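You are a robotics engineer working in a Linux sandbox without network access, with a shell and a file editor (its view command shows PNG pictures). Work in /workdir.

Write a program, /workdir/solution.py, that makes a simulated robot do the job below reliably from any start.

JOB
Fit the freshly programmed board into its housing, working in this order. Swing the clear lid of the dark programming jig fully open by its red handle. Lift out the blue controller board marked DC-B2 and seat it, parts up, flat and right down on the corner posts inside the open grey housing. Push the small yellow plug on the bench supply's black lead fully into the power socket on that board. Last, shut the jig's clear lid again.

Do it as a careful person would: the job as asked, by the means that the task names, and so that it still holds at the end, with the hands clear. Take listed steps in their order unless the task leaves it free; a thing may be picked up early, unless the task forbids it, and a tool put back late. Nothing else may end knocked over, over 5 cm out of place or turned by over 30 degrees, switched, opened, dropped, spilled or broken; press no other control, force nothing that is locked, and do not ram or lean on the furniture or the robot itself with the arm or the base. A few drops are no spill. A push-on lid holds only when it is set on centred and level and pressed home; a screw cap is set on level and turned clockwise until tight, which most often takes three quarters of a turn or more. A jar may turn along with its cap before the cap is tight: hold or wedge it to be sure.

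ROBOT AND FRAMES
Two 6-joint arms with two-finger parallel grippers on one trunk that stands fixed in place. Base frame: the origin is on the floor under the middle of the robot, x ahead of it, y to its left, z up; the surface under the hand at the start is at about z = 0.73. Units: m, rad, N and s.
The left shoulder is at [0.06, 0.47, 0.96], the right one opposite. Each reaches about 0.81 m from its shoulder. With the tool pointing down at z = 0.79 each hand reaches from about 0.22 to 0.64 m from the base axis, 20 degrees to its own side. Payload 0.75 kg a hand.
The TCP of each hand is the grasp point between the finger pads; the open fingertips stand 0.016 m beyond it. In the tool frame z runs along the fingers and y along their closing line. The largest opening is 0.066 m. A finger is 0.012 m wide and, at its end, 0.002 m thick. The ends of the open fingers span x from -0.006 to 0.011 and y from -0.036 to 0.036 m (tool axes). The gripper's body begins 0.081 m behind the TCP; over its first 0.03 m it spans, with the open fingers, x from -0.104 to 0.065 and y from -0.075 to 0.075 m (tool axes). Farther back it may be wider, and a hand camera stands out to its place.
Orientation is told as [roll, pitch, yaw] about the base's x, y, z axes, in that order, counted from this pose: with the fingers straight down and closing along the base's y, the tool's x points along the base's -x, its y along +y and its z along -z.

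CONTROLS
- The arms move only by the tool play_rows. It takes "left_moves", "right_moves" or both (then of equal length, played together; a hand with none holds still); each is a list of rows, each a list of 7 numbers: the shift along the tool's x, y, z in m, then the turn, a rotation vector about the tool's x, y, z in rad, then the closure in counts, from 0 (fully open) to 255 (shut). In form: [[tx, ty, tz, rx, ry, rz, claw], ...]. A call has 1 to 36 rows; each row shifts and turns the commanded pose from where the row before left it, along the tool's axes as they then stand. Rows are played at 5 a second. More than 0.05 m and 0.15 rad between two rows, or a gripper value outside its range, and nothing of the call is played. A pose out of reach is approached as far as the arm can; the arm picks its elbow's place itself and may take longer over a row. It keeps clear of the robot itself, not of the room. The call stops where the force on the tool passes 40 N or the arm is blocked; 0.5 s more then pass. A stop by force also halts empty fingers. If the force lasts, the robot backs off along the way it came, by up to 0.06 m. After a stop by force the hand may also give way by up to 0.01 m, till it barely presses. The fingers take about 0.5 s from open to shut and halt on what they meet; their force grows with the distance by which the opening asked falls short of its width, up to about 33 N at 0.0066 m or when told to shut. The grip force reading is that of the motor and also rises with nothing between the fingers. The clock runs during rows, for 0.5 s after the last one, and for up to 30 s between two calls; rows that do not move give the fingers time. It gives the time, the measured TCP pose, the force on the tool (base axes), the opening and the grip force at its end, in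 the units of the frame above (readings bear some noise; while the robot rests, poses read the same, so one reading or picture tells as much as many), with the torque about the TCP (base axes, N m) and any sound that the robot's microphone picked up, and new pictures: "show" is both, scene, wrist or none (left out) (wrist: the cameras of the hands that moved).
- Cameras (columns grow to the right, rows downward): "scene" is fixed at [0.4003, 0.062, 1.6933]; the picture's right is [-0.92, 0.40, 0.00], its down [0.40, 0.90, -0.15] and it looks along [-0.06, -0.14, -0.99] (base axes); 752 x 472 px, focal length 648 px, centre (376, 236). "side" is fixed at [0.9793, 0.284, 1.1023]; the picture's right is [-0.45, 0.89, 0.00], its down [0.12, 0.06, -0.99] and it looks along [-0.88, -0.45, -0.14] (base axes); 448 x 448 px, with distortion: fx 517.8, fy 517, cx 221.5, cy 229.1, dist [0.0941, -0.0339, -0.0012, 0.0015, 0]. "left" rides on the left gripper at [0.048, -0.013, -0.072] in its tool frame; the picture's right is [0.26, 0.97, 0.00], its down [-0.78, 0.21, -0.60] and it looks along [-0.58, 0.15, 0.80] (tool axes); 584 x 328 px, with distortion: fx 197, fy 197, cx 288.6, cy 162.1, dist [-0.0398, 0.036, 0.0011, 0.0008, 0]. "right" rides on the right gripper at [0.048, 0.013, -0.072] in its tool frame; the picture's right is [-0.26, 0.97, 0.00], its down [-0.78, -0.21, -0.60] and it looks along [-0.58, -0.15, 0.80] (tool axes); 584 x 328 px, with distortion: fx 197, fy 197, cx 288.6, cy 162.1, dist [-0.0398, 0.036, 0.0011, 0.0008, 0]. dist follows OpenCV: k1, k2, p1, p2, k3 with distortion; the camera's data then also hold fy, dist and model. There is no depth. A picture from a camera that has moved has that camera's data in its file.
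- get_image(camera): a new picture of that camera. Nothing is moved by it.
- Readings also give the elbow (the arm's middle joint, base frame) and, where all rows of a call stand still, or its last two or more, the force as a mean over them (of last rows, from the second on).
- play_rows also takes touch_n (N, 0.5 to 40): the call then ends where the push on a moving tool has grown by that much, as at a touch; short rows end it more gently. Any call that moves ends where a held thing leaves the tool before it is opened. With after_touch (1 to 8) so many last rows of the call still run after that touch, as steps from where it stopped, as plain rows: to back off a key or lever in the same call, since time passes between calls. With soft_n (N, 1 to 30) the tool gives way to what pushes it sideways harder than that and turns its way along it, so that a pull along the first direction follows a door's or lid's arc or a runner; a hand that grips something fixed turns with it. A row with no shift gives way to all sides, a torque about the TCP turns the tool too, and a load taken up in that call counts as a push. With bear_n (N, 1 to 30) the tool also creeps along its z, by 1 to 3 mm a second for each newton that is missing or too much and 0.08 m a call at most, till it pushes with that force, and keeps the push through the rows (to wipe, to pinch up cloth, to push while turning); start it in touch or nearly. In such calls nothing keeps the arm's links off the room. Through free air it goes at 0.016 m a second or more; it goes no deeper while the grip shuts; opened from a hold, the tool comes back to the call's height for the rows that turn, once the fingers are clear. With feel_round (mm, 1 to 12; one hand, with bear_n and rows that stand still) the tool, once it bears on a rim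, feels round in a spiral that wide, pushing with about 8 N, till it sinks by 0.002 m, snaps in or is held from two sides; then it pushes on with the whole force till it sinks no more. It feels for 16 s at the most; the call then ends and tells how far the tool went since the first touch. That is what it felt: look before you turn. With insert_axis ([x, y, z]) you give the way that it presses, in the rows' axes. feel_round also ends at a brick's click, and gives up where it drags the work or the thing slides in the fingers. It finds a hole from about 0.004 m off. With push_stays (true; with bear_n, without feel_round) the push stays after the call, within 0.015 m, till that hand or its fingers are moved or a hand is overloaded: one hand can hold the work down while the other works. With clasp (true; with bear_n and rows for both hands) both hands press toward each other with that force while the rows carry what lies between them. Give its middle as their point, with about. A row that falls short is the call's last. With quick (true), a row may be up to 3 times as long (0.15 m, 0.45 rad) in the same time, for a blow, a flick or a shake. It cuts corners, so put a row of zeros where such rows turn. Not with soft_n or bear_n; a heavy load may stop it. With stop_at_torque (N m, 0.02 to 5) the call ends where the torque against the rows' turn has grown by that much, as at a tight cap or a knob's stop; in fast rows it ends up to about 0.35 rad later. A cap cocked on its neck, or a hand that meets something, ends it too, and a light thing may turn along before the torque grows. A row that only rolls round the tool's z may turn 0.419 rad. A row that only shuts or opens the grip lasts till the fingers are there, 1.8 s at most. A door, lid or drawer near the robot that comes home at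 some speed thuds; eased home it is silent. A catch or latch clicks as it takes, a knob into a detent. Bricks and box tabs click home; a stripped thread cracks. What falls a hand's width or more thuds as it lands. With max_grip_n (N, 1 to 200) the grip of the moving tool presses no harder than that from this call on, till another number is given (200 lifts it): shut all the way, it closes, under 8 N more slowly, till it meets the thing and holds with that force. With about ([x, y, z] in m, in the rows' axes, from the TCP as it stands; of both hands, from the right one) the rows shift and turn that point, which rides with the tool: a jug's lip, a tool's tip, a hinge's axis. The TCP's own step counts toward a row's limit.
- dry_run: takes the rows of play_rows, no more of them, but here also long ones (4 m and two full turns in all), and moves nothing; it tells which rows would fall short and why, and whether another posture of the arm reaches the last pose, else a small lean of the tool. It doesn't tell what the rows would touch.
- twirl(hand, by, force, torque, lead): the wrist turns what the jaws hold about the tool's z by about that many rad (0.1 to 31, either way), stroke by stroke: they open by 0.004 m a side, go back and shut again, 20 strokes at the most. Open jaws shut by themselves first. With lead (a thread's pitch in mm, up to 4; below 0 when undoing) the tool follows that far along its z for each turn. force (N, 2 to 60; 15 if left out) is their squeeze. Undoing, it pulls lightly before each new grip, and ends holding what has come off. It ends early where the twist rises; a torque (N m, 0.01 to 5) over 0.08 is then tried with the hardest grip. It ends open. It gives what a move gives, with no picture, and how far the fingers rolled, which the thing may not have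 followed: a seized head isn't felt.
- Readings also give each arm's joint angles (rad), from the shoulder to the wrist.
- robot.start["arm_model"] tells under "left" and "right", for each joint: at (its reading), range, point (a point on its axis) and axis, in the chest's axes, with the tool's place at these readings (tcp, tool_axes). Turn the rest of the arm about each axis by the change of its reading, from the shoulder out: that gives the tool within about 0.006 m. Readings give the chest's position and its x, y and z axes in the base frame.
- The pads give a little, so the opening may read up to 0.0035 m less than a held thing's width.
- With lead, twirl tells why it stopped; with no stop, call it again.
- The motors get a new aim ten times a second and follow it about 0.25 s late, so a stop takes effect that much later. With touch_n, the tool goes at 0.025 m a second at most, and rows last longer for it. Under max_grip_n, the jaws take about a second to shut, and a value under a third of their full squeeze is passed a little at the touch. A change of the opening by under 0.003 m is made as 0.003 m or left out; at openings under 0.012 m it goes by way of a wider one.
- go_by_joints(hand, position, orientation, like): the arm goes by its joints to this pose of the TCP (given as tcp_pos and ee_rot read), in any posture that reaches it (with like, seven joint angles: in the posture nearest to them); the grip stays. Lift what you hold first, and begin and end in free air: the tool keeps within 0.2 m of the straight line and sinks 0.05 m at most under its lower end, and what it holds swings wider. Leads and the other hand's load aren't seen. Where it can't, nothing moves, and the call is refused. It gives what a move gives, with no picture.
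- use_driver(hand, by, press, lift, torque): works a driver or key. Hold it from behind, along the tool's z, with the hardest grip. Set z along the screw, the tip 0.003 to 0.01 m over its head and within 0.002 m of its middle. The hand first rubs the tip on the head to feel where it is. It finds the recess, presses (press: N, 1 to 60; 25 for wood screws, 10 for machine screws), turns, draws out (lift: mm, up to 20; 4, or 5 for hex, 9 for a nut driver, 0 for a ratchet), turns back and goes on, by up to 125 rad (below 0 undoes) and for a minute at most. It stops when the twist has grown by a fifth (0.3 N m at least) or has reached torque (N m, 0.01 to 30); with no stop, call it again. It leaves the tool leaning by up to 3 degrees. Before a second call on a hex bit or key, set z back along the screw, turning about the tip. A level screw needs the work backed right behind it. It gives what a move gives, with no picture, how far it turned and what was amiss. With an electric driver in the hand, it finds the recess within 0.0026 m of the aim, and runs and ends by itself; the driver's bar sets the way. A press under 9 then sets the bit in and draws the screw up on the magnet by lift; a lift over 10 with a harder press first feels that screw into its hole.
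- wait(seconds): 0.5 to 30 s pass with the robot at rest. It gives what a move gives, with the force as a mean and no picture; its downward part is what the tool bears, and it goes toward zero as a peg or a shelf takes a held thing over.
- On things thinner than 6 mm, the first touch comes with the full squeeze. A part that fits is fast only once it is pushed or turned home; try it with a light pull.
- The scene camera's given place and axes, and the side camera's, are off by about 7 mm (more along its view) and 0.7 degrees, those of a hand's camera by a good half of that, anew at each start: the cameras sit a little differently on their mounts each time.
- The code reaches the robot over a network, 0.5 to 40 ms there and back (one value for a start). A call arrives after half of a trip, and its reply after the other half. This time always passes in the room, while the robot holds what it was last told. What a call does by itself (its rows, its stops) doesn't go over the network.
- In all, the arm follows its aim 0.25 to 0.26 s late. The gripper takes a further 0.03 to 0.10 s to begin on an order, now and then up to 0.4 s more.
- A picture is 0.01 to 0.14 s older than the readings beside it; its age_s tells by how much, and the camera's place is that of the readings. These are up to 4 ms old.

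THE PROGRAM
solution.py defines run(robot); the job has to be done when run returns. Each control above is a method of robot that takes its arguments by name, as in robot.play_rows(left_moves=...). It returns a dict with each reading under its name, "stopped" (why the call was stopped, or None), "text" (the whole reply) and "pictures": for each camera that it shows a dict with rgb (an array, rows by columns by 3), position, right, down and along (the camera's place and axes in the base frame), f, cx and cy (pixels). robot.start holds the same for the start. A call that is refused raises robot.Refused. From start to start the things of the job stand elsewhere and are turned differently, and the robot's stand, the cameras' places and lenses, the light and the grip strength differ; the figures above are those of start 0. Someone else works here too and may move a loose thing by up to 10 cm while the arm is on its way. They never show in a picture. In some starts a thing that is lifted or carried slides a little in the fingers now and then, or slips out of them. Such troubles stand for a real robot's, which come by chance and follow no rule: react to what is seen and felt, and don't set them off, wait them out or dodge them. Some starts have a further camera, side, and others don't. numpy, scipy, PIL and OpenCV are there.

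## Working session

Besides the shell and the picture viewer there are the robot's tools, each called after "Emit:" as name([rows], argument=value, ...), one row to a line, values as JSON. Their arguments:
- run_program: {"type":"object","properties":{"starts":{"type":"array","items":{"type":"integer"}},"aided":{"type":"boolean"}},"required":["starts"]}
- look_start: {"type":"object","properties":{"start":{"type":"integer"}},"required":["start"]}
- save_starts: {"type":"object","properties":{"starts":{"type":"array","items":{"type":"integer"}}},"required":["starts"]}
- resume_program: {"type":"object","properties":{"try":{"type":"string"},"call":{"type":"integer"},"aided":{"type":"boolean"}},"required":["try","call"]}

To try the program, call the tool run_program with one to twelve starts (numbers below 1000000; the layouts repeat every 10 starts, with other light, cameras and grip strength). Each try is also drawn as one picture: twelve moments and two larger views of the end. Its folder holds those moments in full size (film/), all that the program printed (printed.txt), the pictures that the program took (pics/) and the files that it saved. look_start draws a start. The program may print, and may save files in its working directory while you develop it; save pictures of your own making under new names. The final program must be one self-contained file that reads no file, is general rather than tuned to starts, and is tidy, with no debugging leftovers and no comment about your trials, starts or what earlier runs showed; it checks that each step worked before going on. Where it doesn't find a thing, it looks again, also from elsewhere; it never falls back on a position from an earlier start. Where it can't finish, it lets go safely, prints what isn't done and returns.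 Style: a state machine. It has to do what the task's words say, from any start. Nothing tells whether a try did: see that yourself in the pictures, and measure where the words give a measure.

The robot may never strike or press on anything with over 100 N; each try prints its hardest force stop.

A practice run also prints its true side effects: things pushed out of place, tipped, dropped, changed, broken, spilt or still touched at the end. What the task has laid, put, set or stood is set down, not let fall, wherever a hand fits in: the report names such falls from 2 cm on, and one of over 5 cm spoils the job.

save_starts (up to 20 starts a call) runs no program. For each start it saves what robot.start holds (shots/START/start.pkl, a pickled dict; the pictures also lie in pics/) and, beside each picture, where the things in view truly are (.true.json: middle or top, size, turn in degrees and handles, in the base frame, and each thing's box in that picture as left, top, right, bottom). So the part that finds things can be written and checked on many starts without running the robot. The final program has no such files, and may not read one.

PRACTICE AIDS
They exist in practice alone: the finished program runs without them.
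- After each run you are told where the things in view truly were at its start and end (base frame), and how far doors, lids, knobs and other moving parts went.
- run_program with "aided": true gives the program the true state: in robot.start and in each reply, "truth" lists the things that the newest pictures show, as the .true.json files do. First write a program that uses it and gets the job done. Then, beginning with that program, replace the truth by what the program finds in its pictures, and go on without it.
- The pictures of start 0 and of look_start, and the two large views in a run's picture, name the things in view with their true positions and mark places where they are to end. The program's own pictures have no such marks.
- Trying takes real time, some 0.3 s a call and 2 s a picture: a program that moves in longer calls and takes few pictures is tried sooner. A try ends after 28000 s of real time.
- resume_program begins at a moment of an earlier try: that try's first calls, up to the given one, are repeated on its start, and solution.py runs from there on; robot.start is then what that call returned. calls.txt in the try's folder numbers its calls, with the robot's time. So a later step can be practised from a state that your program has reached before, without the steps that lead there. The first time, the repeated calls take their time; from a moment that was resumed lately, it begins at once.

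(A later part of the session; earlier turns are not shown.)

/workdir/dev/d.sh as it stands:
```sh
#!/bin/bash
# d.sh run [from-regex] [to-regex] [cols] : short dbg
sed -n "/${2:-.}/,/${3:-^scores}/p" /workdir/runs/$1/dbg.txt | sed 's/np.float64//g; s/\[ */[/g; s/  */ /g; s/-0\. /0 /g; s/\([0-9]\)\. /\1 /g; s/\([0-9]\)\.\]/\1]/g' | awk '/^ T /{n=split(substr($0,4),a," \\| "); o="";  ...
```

```bash
cd /workdir && wc -l src/* && dev/d.sh 038_start318 '== feel_socket' '== refind_socket' | head -120
```

```text
   92 src/10_geometry.py
  295 src/20_vision.py
  221 src/30_models.py
  258 src/40_arm.py
  739 src/50_job.py
 1605 total
== feel_socket 118 lid 95
== push_plug 118 lid 95
119 r at [398 -99.1 780.4] miss [-0.2 -0.2 -0.8] 0.5 F[0.3 0.3 -4 ] read [2.7 2.1 12.1] w12.2 s0.509
120 r at [397.8 -98.8 780.3] miss [0 -0.5 -0.7] 0.7 F[0.3 0.3 -6 ] read [-0.7 -3.9 15.6] w12.2 s0.508
121 r at [397.4 -98.4 779.7] miss [0.4 -0.9 -0.1] 1.4 F[0.4 0.2 -8 ] read [-4 -7.3 17.8] w12.2 s0.509
122 r at [397.4 -98.3 779.3] miss [0.4 -1 0.3] 2.0 F[0.8 -0.1 -10 ] read [2.1 2.8 21.1] w12.2 s0.509
123 r at [397.8 -98.8 779.2] miss [0 -0.5 0.4] 2.3 F[1.1 -0.4 -12 ] read [-2.6 -2.4 21.8] w12.2 s0.509
124 r at [398.1 -99.2 778.3] miss [-0.3 -0.1 1.3] 2.9 F[1.2 -0.5 -14 ] read [-9.7 -11.7 26.2] w12.2 s0.509
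125 r at [398 -99.4 777.5] miss [-0.2 0.1 2.1] 3.2 F[1.2 -0.4 -16 ] read [-4.9 -7.8 29.8] w12.2 s0.509
 ! 127 play_rows None [('heard', 'snap')]
127 r at [397.4 -100.4 793.7] miss [0.3 0.9 4.2] 0.4 w12.2 
== aim_plug 127 lid 95
 choice [-40] 0.02 0.0s
128 r at [396.5 -100 813.3] miss [0.6 0.3 1.1] 0.2 w12.2 
 T | brd 376,-123,783 y-133 t2 | hou 374,-121,746 y-136 t0 | jig 491,32,788 y-135 t0 | lid 95.0 | plg 397,-101,806 y-80 t2
 plugerr [2.6 -1.5 35.6] foot [-0.9 -1.3 34.1] tilt 1/2 held [1.6 -0.4 0.2]
== refind_socket 129 lid 95
```

```bash
cd /workdir && cat src/50_job.py
```

```text
# ---------------------------------------------------------------- the bench

class Bench:
    """What is known of the things, and the looks and moves that all steps share."""

    # How far a thing may seem off its expected pose: shifts and turns along its own axes.
    AFAR = [0.02, 0.02, 0.008, 0.012, 0.012, 0.1]
    ROUGH = [0.02, 0.02, 0.02, 0.07, 0.07, 0.07]
    FINE = [0.01, 0.01, 0.004, 0.02, 0.02, 0.04]

    def __init__(self, robot):
        self.robot = robot
        left, right = self.hands = Hand(robot, "left"), Hand(robot, "right")
        left.other, right.other = right, left
        self.jig = self.housing = self.board = self.plug = None
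        self.lid, self.repeats, self.random = 0.0, 0, np.random.default_rng(0)
        self.shapes = {"shut jig": jig_shape(True), "jig": jig_shape(False), "handle": HandleShape(),
                       "loaded jig": jig_shape(False).add(board_shape(), NEST), "plug": PlugShape(),
                       "empty housing": housing_shape(True), "housing": housing_shape(False),
                       "board": board_shape(), "seated board": seated_shape()}

    def crowding(self, T, points, margin=0.006):
        """How deep these points of the tool come into the bench, the jig or the housing."""
        points = carry(T, points)
        depth = TABLE + margin - points[:, 2].min()
        lid = None if self.jig is None else lid_pose(self.jig, self.lid)
        for frame, boxes in ((self.jig, JIG_SOLIDS), (lid, LID_SOLIDS), (self.housing, WALLS)):
            if frame is not None:
                local, (low, high) = carry(inverse(frame), points)[:, None], np.moveaxis(boxes, 2, 0)
                depth = max(depth, np.minimum(local - low, high - local).min(2).max() + margin)
        return max(depth, 0.0)

    def awkwardness(self, hand, poses, opening=0.026):
        points = np.vstack([GRIPPER_CLOUD, finger_cloud([opening])])
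        return hand.chain.strain(poses) + 600 * max(self.crowding(T, points) for T in poses)

    def closeness(self, poses):
        """Grows as the gripper's body passes near to the jig or its open lid."""
        return 100 * max(self.crowding(T, GRIPPER_CLOUD, 0.03) for T in poses)

    def easiest(self, choices, trouble):
        """The best of (dislike, choice) pairs, with each one's trouble added; a repeated step varies its choice."""
        best, least = None, 60.0
        choices = [(dislike + self.random.uniform(0, self.repeats), choice) for dislike, choice in choices]
        for dislike, choice in sorted(choices, key=lambda pair: pair[0]):
            if dislike < least and (total := dislike + trouble(*choice)) < least:
                best, least = choice, total
        return best

    def travel(self, hand, T):
        """Goes to a pose, straight if that way is free, else over the things."""
        points = np.vstack([GRIPPER_CLOUD, finger_cloud([hand.opening])])
        allowed = max(self.crowding(end, points, 0.025) for end in (hand.pose, T))
        for height in TABLE + np.array([0, 0.16, 0.24, 0.33]):
            path = hand.line([[*end[:2, 3], max(height, end[2, 3])] for end in (hand.pose, T)] + [T], 0.03)
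            if max(self.crowding(step, points, 0.025) for step in path) <= allowed + 0.001:
                break
        return hand.follow(path)

    def park(self, *hands):
        for hand in hands:
            side = np.sign(hand.chain.shoulder[1])
            rest = tool([0.31, 0.36 * side, TABLE + 0.34], -25 * side, 0)
            for _ in range(3):
                if np.linalg.norm(hand.place - rest[:3, 3]) > 0.04:
                    self.travel(hand, rest)
            hand.grip(hand.WIDEST)

    def withdraw(self, hand, opening=0.026):
        """Lets go and draws the fingers back along themselves."""
        hand.relax()
        hand.grip(opening)
        back = unit(0.3 * UP - hand.pose[:3, 2])
        hand.follow([shifted(hand.pose, way * back) for way in (0.006, 0.014, 0.024, 0.036, 0.05, 0.07)])

    def overviews(self):
        """Pictures of the bench: the scene camera's first, then those of the empty hands from several places."""
        empty = [hand for hand in self.hands if not hand.holds]
        self.park(*empty)
        yield View(self.robot.get_image(camera="scene")["pictures"]["scene"])
        for hand in empty:
            side = np.sign(hand.chain.shoulder[1])
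            for x, y, heading in ((0.27, 0.28, 0), (0.42, 0.25, -10), (0.27, 0.08, 0), (0.42, 0.08, -30)):
                self.travel(hand, tool([x, y * side, TABLE + 0.34], heading * side, 10))
                yield hand.view()
            self.park(hand)

    def look_for(self, name, last, turns, least):
        """Looks over the bench for a thing that stands on it. Returns the view and the pose seen."""
        guess = level([0.45, 0, TABLE], 0) if last is None else last
        for view in self.overviews():
            spread = self.AFAR if view.pose[2, 3] > TABLE + 0.6 else self.ROUGH
            seen = find(view, self.shapes[name], guess, 0.35, turns, spread, least)
            if seen is not None:
                return view, seen
        return None, None

    def find_jig(self):
        """Finds the jig and the angle of its lid."""
        if self.jig is None:
            view, seen = self.look_for("shut jig", None, np.arange(0, 360, 7.5), 0.44)
        else:
            view, seen = self.look_for("jig", self.jig, np.arange(-45, 46, 7.5), 0.45)
        if seen is None:
            return False
        self.jig = level([*seen[:2, 3], TABLE], yaw_of(seen))
        angles = np.arange(0, LID_OPEN + 6.0)
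        best, redness = reddest(view, np.array([carry(lid_pose(seen, a), HANDLE + ARCH) for a in angles]))
        self.lid = 0.0 if angles[best] < 25 else min(angles[best], LID_OPEN)
        return redness > 0.15

    def find_housing(self, name):
        _, seen = self.look_for(name, self.housing, np.arange(0, 180, 7.5), 0.6)
        if seen is not None:
            like = yaw_of(self.jig if self.housing is None else self.housing)
            self.housing = level([*seen[:2, 3], TABLE], like + wrap(2 * (yaw_of(seen) - like)) / 2)
        return seen is not None

    def sight(self, hand, view, name, known, spread, reach=0.05, least=0.55):
        """Finds a level thing from near by and corrects the hand's pose by it."""
        seen = find(view, self.shapes[name], known, reach, (-14, -7, 0, 7, 14), spread, least)
        return None if seen is None else hand.agree(view, seen, known)


# ---------------------------------------------------------------- the job

class Job(Bench):
    """The state machine: each state is a method that returns the name of the next."""

    STEPS = ["open the jig's lid", "seat the board in the housing", "plug the supply lead in", "shut the jig's lid"]
    MOST_VISITS = 14
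    HOLD_DOWN = 8.0

    def __init__(self, robot):
        super().__init__(robot)
        self.done, self.visits = 0, Counter()
        self.hand = self.held = self.source = self.pinched = self.plugged = self.pressed = None
        self.not_plugs, self.overview, self.lead, self.around = [], None, None, None

    def run(self, state="start"):
        while state:
            self.repeats = np.clip(self.visits[state] - 1, 0, 4)
            self.visits[state] += 1
            if self.visits[state] > self.MOST_VISITS:
                state = "give_up"
            try:
                state = getattr(self, state)()
            except self.robot.Refused:
                state = None if state == "give_up" else "give_up"

    @property
    def taken(self):
        """The hand's pose with what it holds back in the place that it came from."""
        return self.source @ inverse(self.held)

    def start(self):
        for hand in self.hands:
            hand.calibrate(self.robot.start["pictures"][hand.name])
        return "survey"

    def survey(self):
        return "open_lid" if self.find_jig() and self.find_housing("empty housing") else "survey"

    # The lid

    def handle_grip(self, angle, side, lean):
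        """The fingers lean along the handle's bar and partly turn with the lid.

        They lean more as the lid goes back: the friction of an arm that stretches far reads as a hard push.
        """
        place = carry(lid_pose(self.jig, angle), HANDLE - 0.016 * side * EX)
        heading = yaw_of(self.jig) / DEG + 90 * (1 - side)
        return tool(place, heading, lean + 0.33 * max(angle - 47, 0), 0.6 * side * angle)

    def sight_handle(self, hand, reach):
        view, known = hand.view(), offset(lid_pose(self.jig, self.lid), HANDLE)
        steps = np.linspace(-reach, reach, 25)
        shifts = grid(steps, steps, [0]) @ view.pose[:3, :3].T
        best, _ = reddest(view, carry(known, ARCH) + shifts[:, None])
        seen, match = track([view], self.shapes["handle"], shifted(known, shifts[best]),
                            [0.01, 0.01, 0.01, 0.02, 0.02, 0.04], (12, 8, 6, 4, 3, 2))
        if match < 0.45:
            return False
        jig = offset(hand.agree(view, seen, known), -HANDLE) @ inverse(lid_pose(np.eye(4), self.lid))
        self.jig = level([*jig[:2, 3], TABLE], yaw_of(jig))
        return True

    def choose_handle_grip(self):
        """The hand, the end of the bar that it comes from and its lean, or None."""
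        return self.easiest(
            [(0.04 * abs(lean - 52), (hand, side, lean))
             for hand in self.hands for side in (1, -1) for lean in range(16, 59, 3)],
            lambda hand, *grip: hand.chain.strain([self.handle_grip(a, *grip) for a in (0, 20, 47, LID_OPEN)], 0.525))

    def grip_handle(self, hand, *grip):
        def back(away):
            T = self.handle_grip(self.lid, *grip)
            return shifted(T, away * unit(lid_pose(self.jig, self.lid)[:3, 2] - 2 * T[:3, 2]))

        self.travel(hand, back(0.1))
        hand.grip(0.034)
        for reach, away in ((0.05, 0.05), (0.025, 0.025), (0.012, 0.0)):
            if not self.sight_handle(hand, reach):
                return False
            hand.settle(back(away), 0.002 + 0.05 * away, 3)
        hand.grip(0)
        return hand.holds

    def hold_jig_down(self, hand, side):
        """The jig stands loose and its catch can lift it: shut fingers reach under the lid and press on its top.

        The hand has its camera on top, so that it sees the jig in the posture in which it goes in.
        """
        def touch(heading, lean, height, away=0.0):
            T = self.jig @ tool([0.025 * side, 0.065, JIG_TOP + height], heading, -lean)
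            return offset(T, (0.001, 0, -0.015 - away))

        choice = self.easiest(
            [(0.1 * abs(lean - 57) + 0.02 * abs(turned - 25), (90 - side * turned, lean))
             for turned in range(-40, 41, 5) for lean in (51, 54, 57, 60)],
            lambda *choice: self.awkwardness(hand, [touch(*choice, 0.005), touch(*choice, 0.07, 0.06)], 0))
        if choice is None:
            return True
        for height, away, spread in ((0.07, 0.06, self.ROUGH), (0.012, 0.045, self.FINE)):
            self.travel(hand, touch(*choice, height, away))
            jig = self.sight(hand, hand.view(), "shut jig" if self.lid == 0 else "jig", self.jig, spread, least=0.45)
            if jig is None:
                return False
            self.jig = jig
            hand.grip(0)
        if not hand.settle(touch(*choice, 0.007, 0.006), 0.002):
            self.withdraw(hand, 0)
            return False
        hand.move(touch(*choice, -0.004), 0.003, force=-1.0 * UP)
        self.pressed = hand.pose
        hand.press(self.pressed, self.HOLD_DOWN)
        return True

    def swing_lid(self, end, hand, side, lean):
        """Leads the handle along its arc, in short steps from wherever it has got to."""
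        def bearing():
            _, y, z = carry(inverse(self.jig), hand.place) - HINGE
            return np.arctan2(z, y) / DEG

        def turned(angle):
            motion = swing(carry(self.jig, HINGE), self.jig[:3, 0] * angle * DEG)
            return pose(self.handle_grip(self.lid + angle, side, lean)[:3, :3], carry(motion, hand.place))

        zero, way, start = bearing() - self.lid, np.sign(end - LID_OPEN / 2), hand.pose
        for force in np.arange(4, 21, 1.5):
            if way > 0 and self.lid < 4.5 and hand.holds:
                hand.follow([start], force * UP, fine=True)
                self.lid = bearing() - zero
        for _ in range(16):
            step = np.clip(way * (end - self.lid) - 3, 5, 16)
            along = unit(turned(way * (step + 1))[:3, 3] - turned(way * step)[:3, 3])
            unstopped = hand.follow([turned(way * a) for a in np.linspace(0, step, 2 + int(step / 2.1))[1:]], along)
            if not unstopped:
                lean = min(lean + 3, 58)
                if self.pressed is not None:
                    hand.other.press(self.pressed, self.HOLD_DOWN)
            before, self.lid = self.lid, bearing() - zero
            stalled = unstopped and way * (self.lid - before) < 1 and abs(end - self.lid) < 10
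            if stalled or way * (self.lid - end) > 6 or not hand.holds:
                break

    def open_lid(self):
        choice = self.choose_handle_grip()
        if choice is None:
            return "give_up"
        hand, side, _ = choice
        if not self.hold_jig_down(hand.other, side):
            return "check_open"
        if self.grip_handle(*choice):
            self.swing_lid(LID_OPEN, *choice)
        self.withdraw(hand, 0.034)
        self.withdraw(hand.other, 0)
        self.pressed = None
        return "check_open"

    def check_open(self):
        if not self.find_jig():
            return "check_open"
        if self.lid < LID_OPEN - 4:
            return "open_lid"
        self.done = max(self.done, 1)
        self.board = shifted(self.jig, UP * NEST)
        return "take_board" if self.find_housing("empty housing") else "give_up"

    def shut_lid(self):
        if not self.find_jig():
            return "shut_lid"
        choice = self.choose_handle_grip()
        if choice is None:
            return "give_up"
        hand = choice[0]
        hand.heard = ""
        if self.grip_handle(*choice):
            self.swing_lid(0, *choice)
        lowered, down = hand.holds and self.lid < 10, hand.pose
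        for force in (4, 8, 12, 16, 20):
            if lowered and "click" not in hand.heard:
                hand.press(down, force)
        self.withdraw(hand, 0.034)
        return "check_shut" if lowered else "shut_lid"

    def check_shut(self):
        if not self.find_jig():
            return "check_shut"
        if self.lid > 0:
            return "shut_lid"
        self.done = 4
        return "finish"

    # The board

    @staticmethod
    def socket_grip(board, heading, lean):
        """The board is wider than the gripper opens, so it is taken by its socket."""
        sin, cos = np.sin(lean * DEG), np.cos(lean * DEG)
        back = (0.0035 * cos - 0.0125 * sin) * turn(UP * heading * DEG)[:, 0]
        return board @ tool(SOCKET * [1, 1, 0] + back + UP * (0.016 * cos + 0.008 * sin + 0.0015), heading, lean)
< truncated lines 323-433 >
..., spread = seen, self.FINE
        hand.settle(shifted(self.seat(), UP * 0.008) @ inverse(self.held), 0.0008)
        down = shifted(self.seat(), -UP * 0.002) @ inverse(self.held)
        hand.move(down, 0.003, force=-0.5 * UP)
        if hand.place[2] - down[2, 3] > 0.0055 + 0.001 * self.repeats:
            return "seat_board"
        self.withdraw(hand, 0.025)
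        return "check_board" if self.plugged is None else "check_plug"

    def refind_housing(self):
        """Holds the board over the place that it came from, where it hides the housing least."""
        hand, above = self.hand, shifted(self.taken, UP * 0.03)
        hand.move(shifted(hand.pose, UP * max(0.03, above[2, 3] - hand.place[2])))
        hand.move(pose(above[:3, :3], [*above[:2, 3], hand.place[2]]))
        return "seat_board" if not hand.holds or self.find_housing("empty housing") else "put_board_back"

    def put_back(self):
        """Sets what the hand holds down where it was taken from."""
        hand = self.hand
        if hand is not None and hand.holds:
            high = max(self.taken[2, 3] + 0.03, hand.place[2] + 0.03)
            for T in (hand.pose, self.taken):
                hand.move(shifted(T, UP * (high - T[2, 3])))
            hand.settle(shifted(self.taken, UP * 0.012), 0.002)
            hand.move(shifted(self.taken, -UP * 0.002), 0.003, force=-0.5 * UP)
        if hand is not None:
            self.withdraw(hand)

    def put_board_back(self):
        self.put_back()
        return "find_board"

    def look_down(self, hand, heading):
        """A picture of the housing from above."""
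        self.travel(hand, offset(tool(carry(self.housing, UP * 0.115), heading, 18), (0.035, 0, 0)))
        hand.grip(hand.WIDEST)
        return hand.view()

    def inspect_board(self, hand, view):
        """Finds housing and board in one picture. Returns how far the board's corners are off their seat."""
        housing = self.sight(hand, view, "housing", self.housing, self.ROUGH)
        if housing is None:
            return None
        self.housing = housing
        board = find(view, self.shapes["seated board"], self.seat(), 0.03, (-10, 0, 10),
                     [0.01, 0.01, 0.006, 0.08, 0.08, 0.1], 0.5)
        if board is None:
            return None
        self.board = board
        return carry(inverse(self.seat()) @ board, BOARD_CORNERS) - BOARD_CORNERS

    @staticmethod
    def sits_home(offs):
        off = np.mean(offs, 0)
        return off[:, 2].max() < 0.0039 and abs(off[:, :2]).max() < 0.004

    def check_board(self):
        hand = self.hand
        offs = [self.inspect_board(hand, self.look_down(hand, hand.heading + turned)) for turned in (0, 25)]
        offs = [off for off in offs if off is not None]
        if not offs:
            return "find_board"
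        if not self.sits_home(offs):
            return "take_board"
        self.done = max(self.done, 2)
        return "find_plug"

    # The plug

    @staticmethod
    def plug_grip(plug, heading, lean, high, away=0.0):
        return offset(plug @ tool(UP * high, heading, lean), (-0.002, 0, -0.008 - away))

    def radial(self, hand, place):
        x, y = (place - hand.chain.shoulder)[:2]
        return np.arctan2(y, x) / DEG

    def find_plug(self):
        def possible(spot):
            x, y, _ = carry(inverse(self.jig), spot)
            return (max(abs(x), abs(y)) > 0.112 and np.linalg.norm(spot - self.housing[:3, 3]) < 0.45
                    and all(np.linalg.norm(spot - other) > 0.02 for other in self.not_plugs))

        for view in self.overviews():
            spots = [spot for spot in yellow_spots(view, TABLE + 0.018) if possible(spot)]
            if spots:
                spot = min(spots, key=lambda spot: np.linalg.norm(spot - self.housing[:3, 3]))
                self.plug, self.overview = resting_plugs(spot)[0], (view, spot)
                return "study_plug"
        self.not_plugs = []
        return "find_plug"

    def fit_plug(self, view, guesses):
        standing, lying = [0.02, 0.02, 0.002, 0.03, 0.03, 0.001], [0.002, 0.02, 0.02, 0.3, 0.1, 0.001]
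        return max((track([view], self.shapes["plug"], T, standing if stands(T) else lying, (10, 6, 4, 3, 2))
                    for T in guesses), key=lambda fit: fit[1])

    def sight_plug(self, hand, view, reach, least):
        """Finds the plug from near by, standing or lying; a clear sight of it also corrects the hand's height."""
        place = self.plug[:3, 3]
        spots = [spot for spot in yellow_spots(view, place[2]) if np.linalg.norm(spot - place) < reach]
        seen, match = self.fit_plug(view, [self.plug] + [pose(self.plug[:3, :3], spot) for spot in spots])
        if spots and not (stands(seen) and match > 0.8):
            others = [pose(T[:3, :3], view.slide(spot, T[2, 3])) for spot in spots for T in resting_plugs(spot)]
            if (other := self.fit_plug(view, others))[1] > match + 0.05 + 0.1 * stands(seen):
                seen, match = other
        if match < least:
            return False
        rest = resting_plugs(seen[:3, 3])[0 if stands(seen) else 1]
        rise = 0.4 * (match > 0.8) * (rest[2, 3] - seen[2, 3])
        hand.shift, view.pose = hand.shift + UP * rise, shifted(view.pose, UP * rise)
        self.plug = pose((rest if stands(seen) else seen)[:3, :3], view.slide(seen[:3, 3] + UP * rise, rest[2, 3]))
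        return True

    def study_plug(self):
        """Looks at the plug from two sides for the run of its lead and for what else stands near."""
        def trouble(hover):
            return self.awkwardness(hand, [hover], hand.WIDEST) + self.closeness([hover])

        overview, spot = self.overview
        hand = self.hand = min(self.hands, key=lambda hand: np.linalg.norm(spot - hand.chain.shoulder))
        self.park(hand.other)
        radial, looks = self.radial(hand, spot), []
        self.sight(hand, self.look_down(hand, radial), "housing", self.housing, self.ROUGH)
        for turned in (30, -35, 60, 0):
            away, reach = (0.08, 0.04) if looks else (0.11, 0.13)
            hovers = [offset(tool(self.plug[:3, 3], radial + turned, lean), -away * UP) for lean in range(10, 46, 7)]
            self.travel(hand, min(hovers, key=trouble))
            if self.sight_plug(hand, view := hand.view(), reach, 0.5):
                looks.append(darkness(view, self.plug[:3, 3]))
            if len(looks) == 2:
                break
        if not looks:
            self.not_plugs.append(spot)
            return "find_plug"
        if np.linalg.norm(self.plug[:3, 3] - spot) < 0.035:
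            looks.append(darkness(overview, overview.slide(spot, self.plug[2, 3] - 0.002)))
        if not stands(self.plug):
            return "find_plug"
        self.lead = trace_line(looks, TAIL, UP, no_room_for_lead)
        around = FOOT + grid(*[np.arange(-0.06, 0.06, 0.003)] * 2, np.arange(0.009, 0.045, 0.003))
        self.around = around[np.min([look(around) for look in looks], 0) > 0.3]
        return "take_plug"

    def take_plug(self):
        def dislike(opening, heading, lean, high):
            """A finger that brushes the lead on its way in pulls the plug over; one that shuts on it traps it."""
            grip = inverse(self.plug_grip(np.eye(4), heading, lean, high))
            lead, around = carry(grip, self.lead), carry(grip, self.around)
            return ((max(0.009 - finger_gap(lead, opening, opening).min(), 0) / 0.0025) ** 2
                    + (max(0.008 - finger_gap(lead, opening, 0.019).min(), 0) / 0.0025) ** 2
                    + 0.03 * np.sum(finger_gap(around, opening, opening) < 0.002)
                    + 0.002 * (lean - 14) ** 2 + 0.004 * abs(heading) + 30 * abs(opening - 0.028) + 150 * high)

        @cache
        def trouble(heading, lean):
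            poses = [self.plug_grip(self.plug, heading, lean, 0, away) for away in (0, 0.075)]
            return self.awkwardness(hand, poses, 0.035) + self.closeness(poses)

        hand = self.hand
        choices = grid((0.022, 0.028, 0.035, 0.044), self.radial(hand, self.plug[:3, 3]) + np.arange(-120, 121, 5),
                       range(6, 37, 6), (0, 0.0025, 0.005))
        choice = self.easiest([(dislike(*choice), tuple(choice)) for choice in choices],
                              lambda _, heading, lean, high: trouble(heading, lean))
        if choice is None:
            return "give_up"
        opening, *grip = choice
        hand.grip(opening)
        self.travel(hand, self.plug_grip(self.plug, *grip, 0.075))
        for away in (0.075, 0.045, 0.022, 0.0):
            hand.settle(self.plug_grip(self.plug, *grip, away), 0.001 + 0.05 * away)
            if not (self.sight_plug(hand, hand.view(), 0.04 + away, 0.3) and stands(self.plug)):
                self.withdraw(hand, opening)
                return "find_plug"
        self.source = self.plug @ level(np.zeros(3), grip[0] * DEG)
        self.held = offset(inverse(hand.pose) @ self.source, DRAWN_IN)
        self.held[1, 3] = 0
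        self.pinched = self.held
        hand.grip(0)
        if hand.holds:
            hand.move(shifted(hand.pose, UP * 0.055), 0.01)
        return "aim_plug"

    def watch_plug(self, view):
        """Sees how the plug has slid or tipped in the fingers, and marks what it hides."""
        def fit(held, pinched):
            return track([view], self.shapes["plug"], at @ held, [0.002, 0.001, 0.0005, 0.03, 0.06, 0.001],
                         (12, 8, 6, 4, 3, 2), at @ pinched)

        at = self.hand.pose
        seen, match = fit(self.held, self.pinched)
        if match < 0.33:
            guesses = [self.pinched @ pose(turn(EY * tipped * DEG), UP * slid)
                       for slid in (-0.004, 0, 0.004, 0.008) for tipped in (-15, 0, 15)]
            if (other := max((fit(guess, guess) for guess in guesses), key=lambda fit: fit[1]))[1] > 0.55:
                seen, match = other
                self.pinched = inverse(at) @ seen
        if match > 0.3:
            self.held = inverse(at) @ seen
        view.cover(carry(at @ self.held, self.shapes["plug"].skin))

    def over_socket(self, height, heading):
        return level(carry(self.seat(), SOCKET) - FOOT + UP * height, heading * DEG) @ inverse(self.held)

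    def aim_plug(self):
        def trouble(heading):
            ends = [self.over_socket(height, heading) for height in (0.035, 0)]
            return self.awkwardness(hand, ends) + self.closeness(ends) + 2 * self.closeness(hand.line(ends[:1], 0.02))

        hand = self.hand
        if not hand.holds:
            self.withdraw(hand)
            return "find_plug"
        choice = self.easiest([(0.006 * abs(heading - hand.heading) + 0.004 * abs(heading), (heading,))
                               for heading in range(-130, 131, 10)], trouble)
        if choice is None:
            return "give_up"
        for height in (0.035, 0.015, 0.008):
            hand.settle(self.over_socket(height, *choice), 0.0006 + 0.08 * height)
            if not hand.holds:
                return "aim_plug"
            self.watch_plug(view := hand.view())
            seen = self.sight(hand, view, "seated board", self.seat(), self.ROUGH if height > 0.03 else self.FINE,
                              least=0.5)
            if seen is None:
                return "refind_socket"
            self.housing = shifted(seen, -UP * SEAT)
        if not hand.settle(self.over_socket(0.006, *choice), 0.0007):
            return "aim_plug"
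        hand.heard = ""
        hand.move(self.over_socket(-0.005, *choice), 0.002, force=-0.5 * UP)
        return "feel_socket"

    def feel_socket(self):
        """The camera tells the line on which the plug's foot lies; the height of the touch tells where on it."""
        hand = self.hand
        foot, socket = carry(hand.pose @ self.held, FOOT), carry(self.seat(), SOCKET)
        sight = foot - carry(hand.pose, hand.mount[:3, 3])
        slide = sight / sight[2] * np.clip(socket[2] + TOUCH_GAP - foot[2], -0.004, 0.004)
        self.held = self.pinched = shifted(self.held, slide @ hand.pose[:3, :3])
        if "snap" in hand.heard or np.linalg.norm((foot + slide - socket)[:2]) < 0.003 + 0.0005 * self.repeats:
            return "push_plug"
        hand.move(shifted(hand.pose, UP * 0.02), 0.005)
        return "aim_plug"

    def refind_socket(self):
        hand, above = self.hand, shifted(self.taken, UP * 0.06)
        hand.move(shifted(hand.pose, UP * max(0, above[2, 3] - hand.place[2])))
        hand.move(above)
        return "aim_plug" if not hand.holds or self.find_housing("housing") else "give_up"

    def push_plug(self):
        """Pushes harder and harder till the plug snaps in, steering against any drift of the loose housing."""
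        hand, touch, steer = self.hand, self.hand.pose, np.zeros(3)
        outward = unit((hand.place - hand.chain.shoulder) * [1, 1, 0])
        for force in np.arange(4, min(14 + 4 * self.visits["push_plug"], 27), 2.0):
            if "snap" in hand.heard or not hand.holds or np.linalg.norm(hand.place - touch[:3, 3]) > 0.007:
                break
            steer -= 500 * (hand.place - touch[:3, 3]) * [1, 1, 0]
            if not hand.follow([shifted(touch, -0.001 * UP)] * 2, force * (0.1 * outward - UP) + steer):
                break
        hand.relax()
        if "snap" in hand.heard:
            self.plugged = inverse(self.seat()) @ touch
            self.withdraw(hand)
            return "check_plug"
        hand.move(shifted(hand.pose, UP * 0.02), 0.005)
        return "aim_plug" if self.visits["push_plug"] % 4 else "put_plug_back"

    def put_plug_back(self):
        self.put_back()
        return "find_plug"

    def check_plug(self):
        """The plug has to stand in the socket, and the board still has to lie right down."""
        hand, offs, gaps = self.hand, [], []
        for turned in (0, 30):
            view = self.look_down(hand, self.radial(hand, self.housing[:3, 3]) - turned)
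            if (off := self.inspect_board(hand, view)) is not None:
                home = offset(self.board, SOCKET - FOOT)
                seen, match = track([view], self.shapes["plug"], home, [0.004, 0.004, 0.002, 0.1, 0.1, 0.001])
                offs.append(off)
                gaps.append(np.linalg.norm(seen[:3, 3] - home[:3, 3]) if match > 0.4 else 1.0)
        if not offs:
            return "check_plug" if self.find_housing("housing") else "give_up"
        if min(gaps) > 0.005:
            self.plugged = None
            return "find_plug"
        if not self.sits_home(offs):
            return "take_board"
        self.done = 3
        return "shut_lid"

    # The end

    def give_up(self):
        print("Not done:", "; ".join(self.STEPS[self.done:]))
        self.put_back()
        return "finish"

    def finish(self):
        self.park(*self.hands)
        return None


def run(robot):
    Job(robot).run()
```

```bash
cd /workdir && sed -n 318,440p src/50_job.py
```

```text
    def socket_grip(board, heading, lean):
        """The board is wider than the gripper opens, so it is taken by its socket."""
        sin, cos = np.sin(lean * DEG), np.cos(lean * DEG)
        back = (0.0035 * cos - 0.0125 * sin) * turn(UP * heading * DEG)[:, 0]
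        return board @ tool(SOCKET * [1, 1, 0] + back + UP * (0.016 * cos + 0.008 * sin + 0.0015), heading, lean)

    def seat(self, turned=False):
        return self.housing @ level(UP * SEAT, np.pi * turned)

    def find_board(self):
        """Looks for a board that is not where it was expected."""
        if not self.find_jig():
            return "find_board"
        for view in self.overviews():
            for height in (0.002, RIM, NEST - 0.008):
                guess = level([*self.housing[:2, 3], TABLE + height], yaw_of(self.housing))
                seen = find(view, self.shapes["board"], guess, 0.3, np.arange(0, 360, 10),
                            [0.02, 0.02, 0.02, 0.2, 0.2, 0.2], 0.6)
                if seen is not None:
                    self.board = seen
                    self.find_housing("housing")
                    return "take_board"
        return "give_up"

    def take_board(self):
        def trouble(hand, heading, lean, turned):
            ends = [self.socket_grip(T, heading, lean) for T in (self.board, self.seat(turned))]
            return self.awkwardness(hand, ends + [shifted(ends[1], UP * 0.11)])

        if self.plugged is not None:
            self.travel(self.hand, offset(self.board @ self.plugged, (0, 0, -0.09)))
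            return self.grip_board(self.hand, self.plugged)
        choice = self.easiest(
            [(0.04 * abs(lean - 27) + 0.5 * (heading != -90) + 0.5 * turned, (hand, heading, lean, turned))
             for hand in self.hands for heading in (-90, 0, 90, 180) for lean in range(3, 46, 6) for turned in (0, 1)],
            trouble)
        if choice is None:
            return "give_up"
        hand, heading, lean, turned = choice
        self.housing = self.seat(turned) @ level(-UP * SEAT, 0)
        self.park(hand.other)
        self.travel(hand, shifted(offset(self.socket_grip(self.board, heading, lean / 2), (0.03, 0, 0)), UP * 0.08))
        if np.linalg.norm(self.board[:3, 3] - carry(self.jig, UP * NEST)) < 0.02:
            if (jig := self.sight(hand, hand.view(), "loaded jig", self.jig, self.ROUGH)) is not None:
                self.jig, self.board = jig, shifted(jig, UP * NEST)
        return self.grip_board(hand, self.socket_grip(np.eye(4), heading, lean))

    def grip_board(self, hand, grip):
        """Closes in on a grip, which is given in the board's frame, and lifts the board."""
        spread = [0.02, 0.02, 0.02, 0.15, 0.15, 0.1]
        for height in (0.035, 0.014, 0.0, 0.0):
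            name = "seated board" if self.in_housing(self.board) else "board"
            seen = find(hand.view(), self.shapes[name], self.board, 0.015 + height, (-10, 0, 10), spread, 0.5)
            if seen is None:
                self.withdraw(hand)
                return "find_board"
            self.board, spread = seen, self.FINE
            hand.grip(0.025)
            hand.settle(shifted(self.board @ grip, UP * height), 0.0012 + 0.06 * height)
        self.hand, self.source, self.held = hand, self.board, inverse(hand.pose) @ self.board
        hand.grip(0)
        if hand.holds:
            hand.move(shifted(hand.pose, UP * 0.03), 0.006)
        return "seat_board"

    def in_housing(self, board):
        return (abs(carry(inverse(self.seat()), board[:3, 3])) < 0.018).all()

    def watch_board(self, view):
        """Sees how the board sits in the fingers now, and marks what it hides."""
        expected = self.hand.pose @ self.held
        shape = self.shapes["seated board" if self.in_housing(expected) else "board"]
        for spread, reaches in (([0.001] * 3 + [0.03] * 3, (6, 4, 3, 2)),
                                ([0.005] * 3 + [0.2] * 3, (30, 20, 14, 10, 6, 4, 3, 2))):
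            seen, match = track([view], shape, expected, spread, reaches)
            if match > 0.55:
                self.held = inverse(self.hand.pose) @ seen
                view.cover(carry(seen, BOARD_CORNERS))
                return True
        return False

    def lookout(self, view, height):
        """The board's pose at a height over its seat that lets the camera see most of the housing."""
        def merit(board):
            T = board @ inverse(self.held)
            seen = self.shapes["empty housing"].visible(view, inverse(T @ self.hand.mount) @ self.housing)
            return len(seen) - 5000 * self.crowding(board, BOARD_CORNERS) - 10 * self.awkwardness(self.hand, [T])

        steps = np.array([-1, 0, 1]) * (height - 0.028) * 0.9
        return max((offset(self.seat(), step) for step in grid(steps, steps, [height])), key=merit)

    def seat_board(self):
        hand = self.hand
        if not hand.holds:
            self.withdraw(hand)
            return "find_board"
        if not self.watch_board(view := hand.view()):
            return "put_board_back"
        board, spread = hand.pose @ self.held, self.ROUGH
        high = max(board[2, 3], TABLE + SEAT + 0.05)
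        for T in (board, self.lookout(view, 0.07)):
            if hand.holds:
                hand.move(shifted(T, UP * (high - T[2, 3])) @ inverse(self.held))
        for height in (0.07, 0.045, 0.028, 0.011, 0.008):
            if hand.holds:
                board = self.lookout(view, height) if height > 0.03 else shifted(self.seat(), UP * height)
                hand.settle(board @ inverse(self.held), 0.0005 + 0.05 * height)
            if not hand.holds:
                return "seat_board"
            if not self.watch_board(view := hand.view()):
                return "put_board_back"
            seen = self.sight(hand, view, "empty housing", self.housing, spread, 0.01 + 0.6 * height,
                              0.6 if height > 0.02 else 0.45)
            if seen is None:
                return "refind_housing"
            self.housing, spread = seen, self.FINE
        hand.settle(shifted(self.seat(), UP * 0.008) @ inverse(self.held), 0.0008)
        down = shifted(self.seat(), -UP * 0.002) @ inverse(self.held)
        hand.move(down, 0.003, force=-0.5 * UP)
        if hand.place[2] - down[2, 3] > 0.0055 + 0.001 * self.repeats:
            return "seat_board"
        self.withdraw(hand, 0.025)
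        return "check_board" if self.plugged is None else "check_plug"
```

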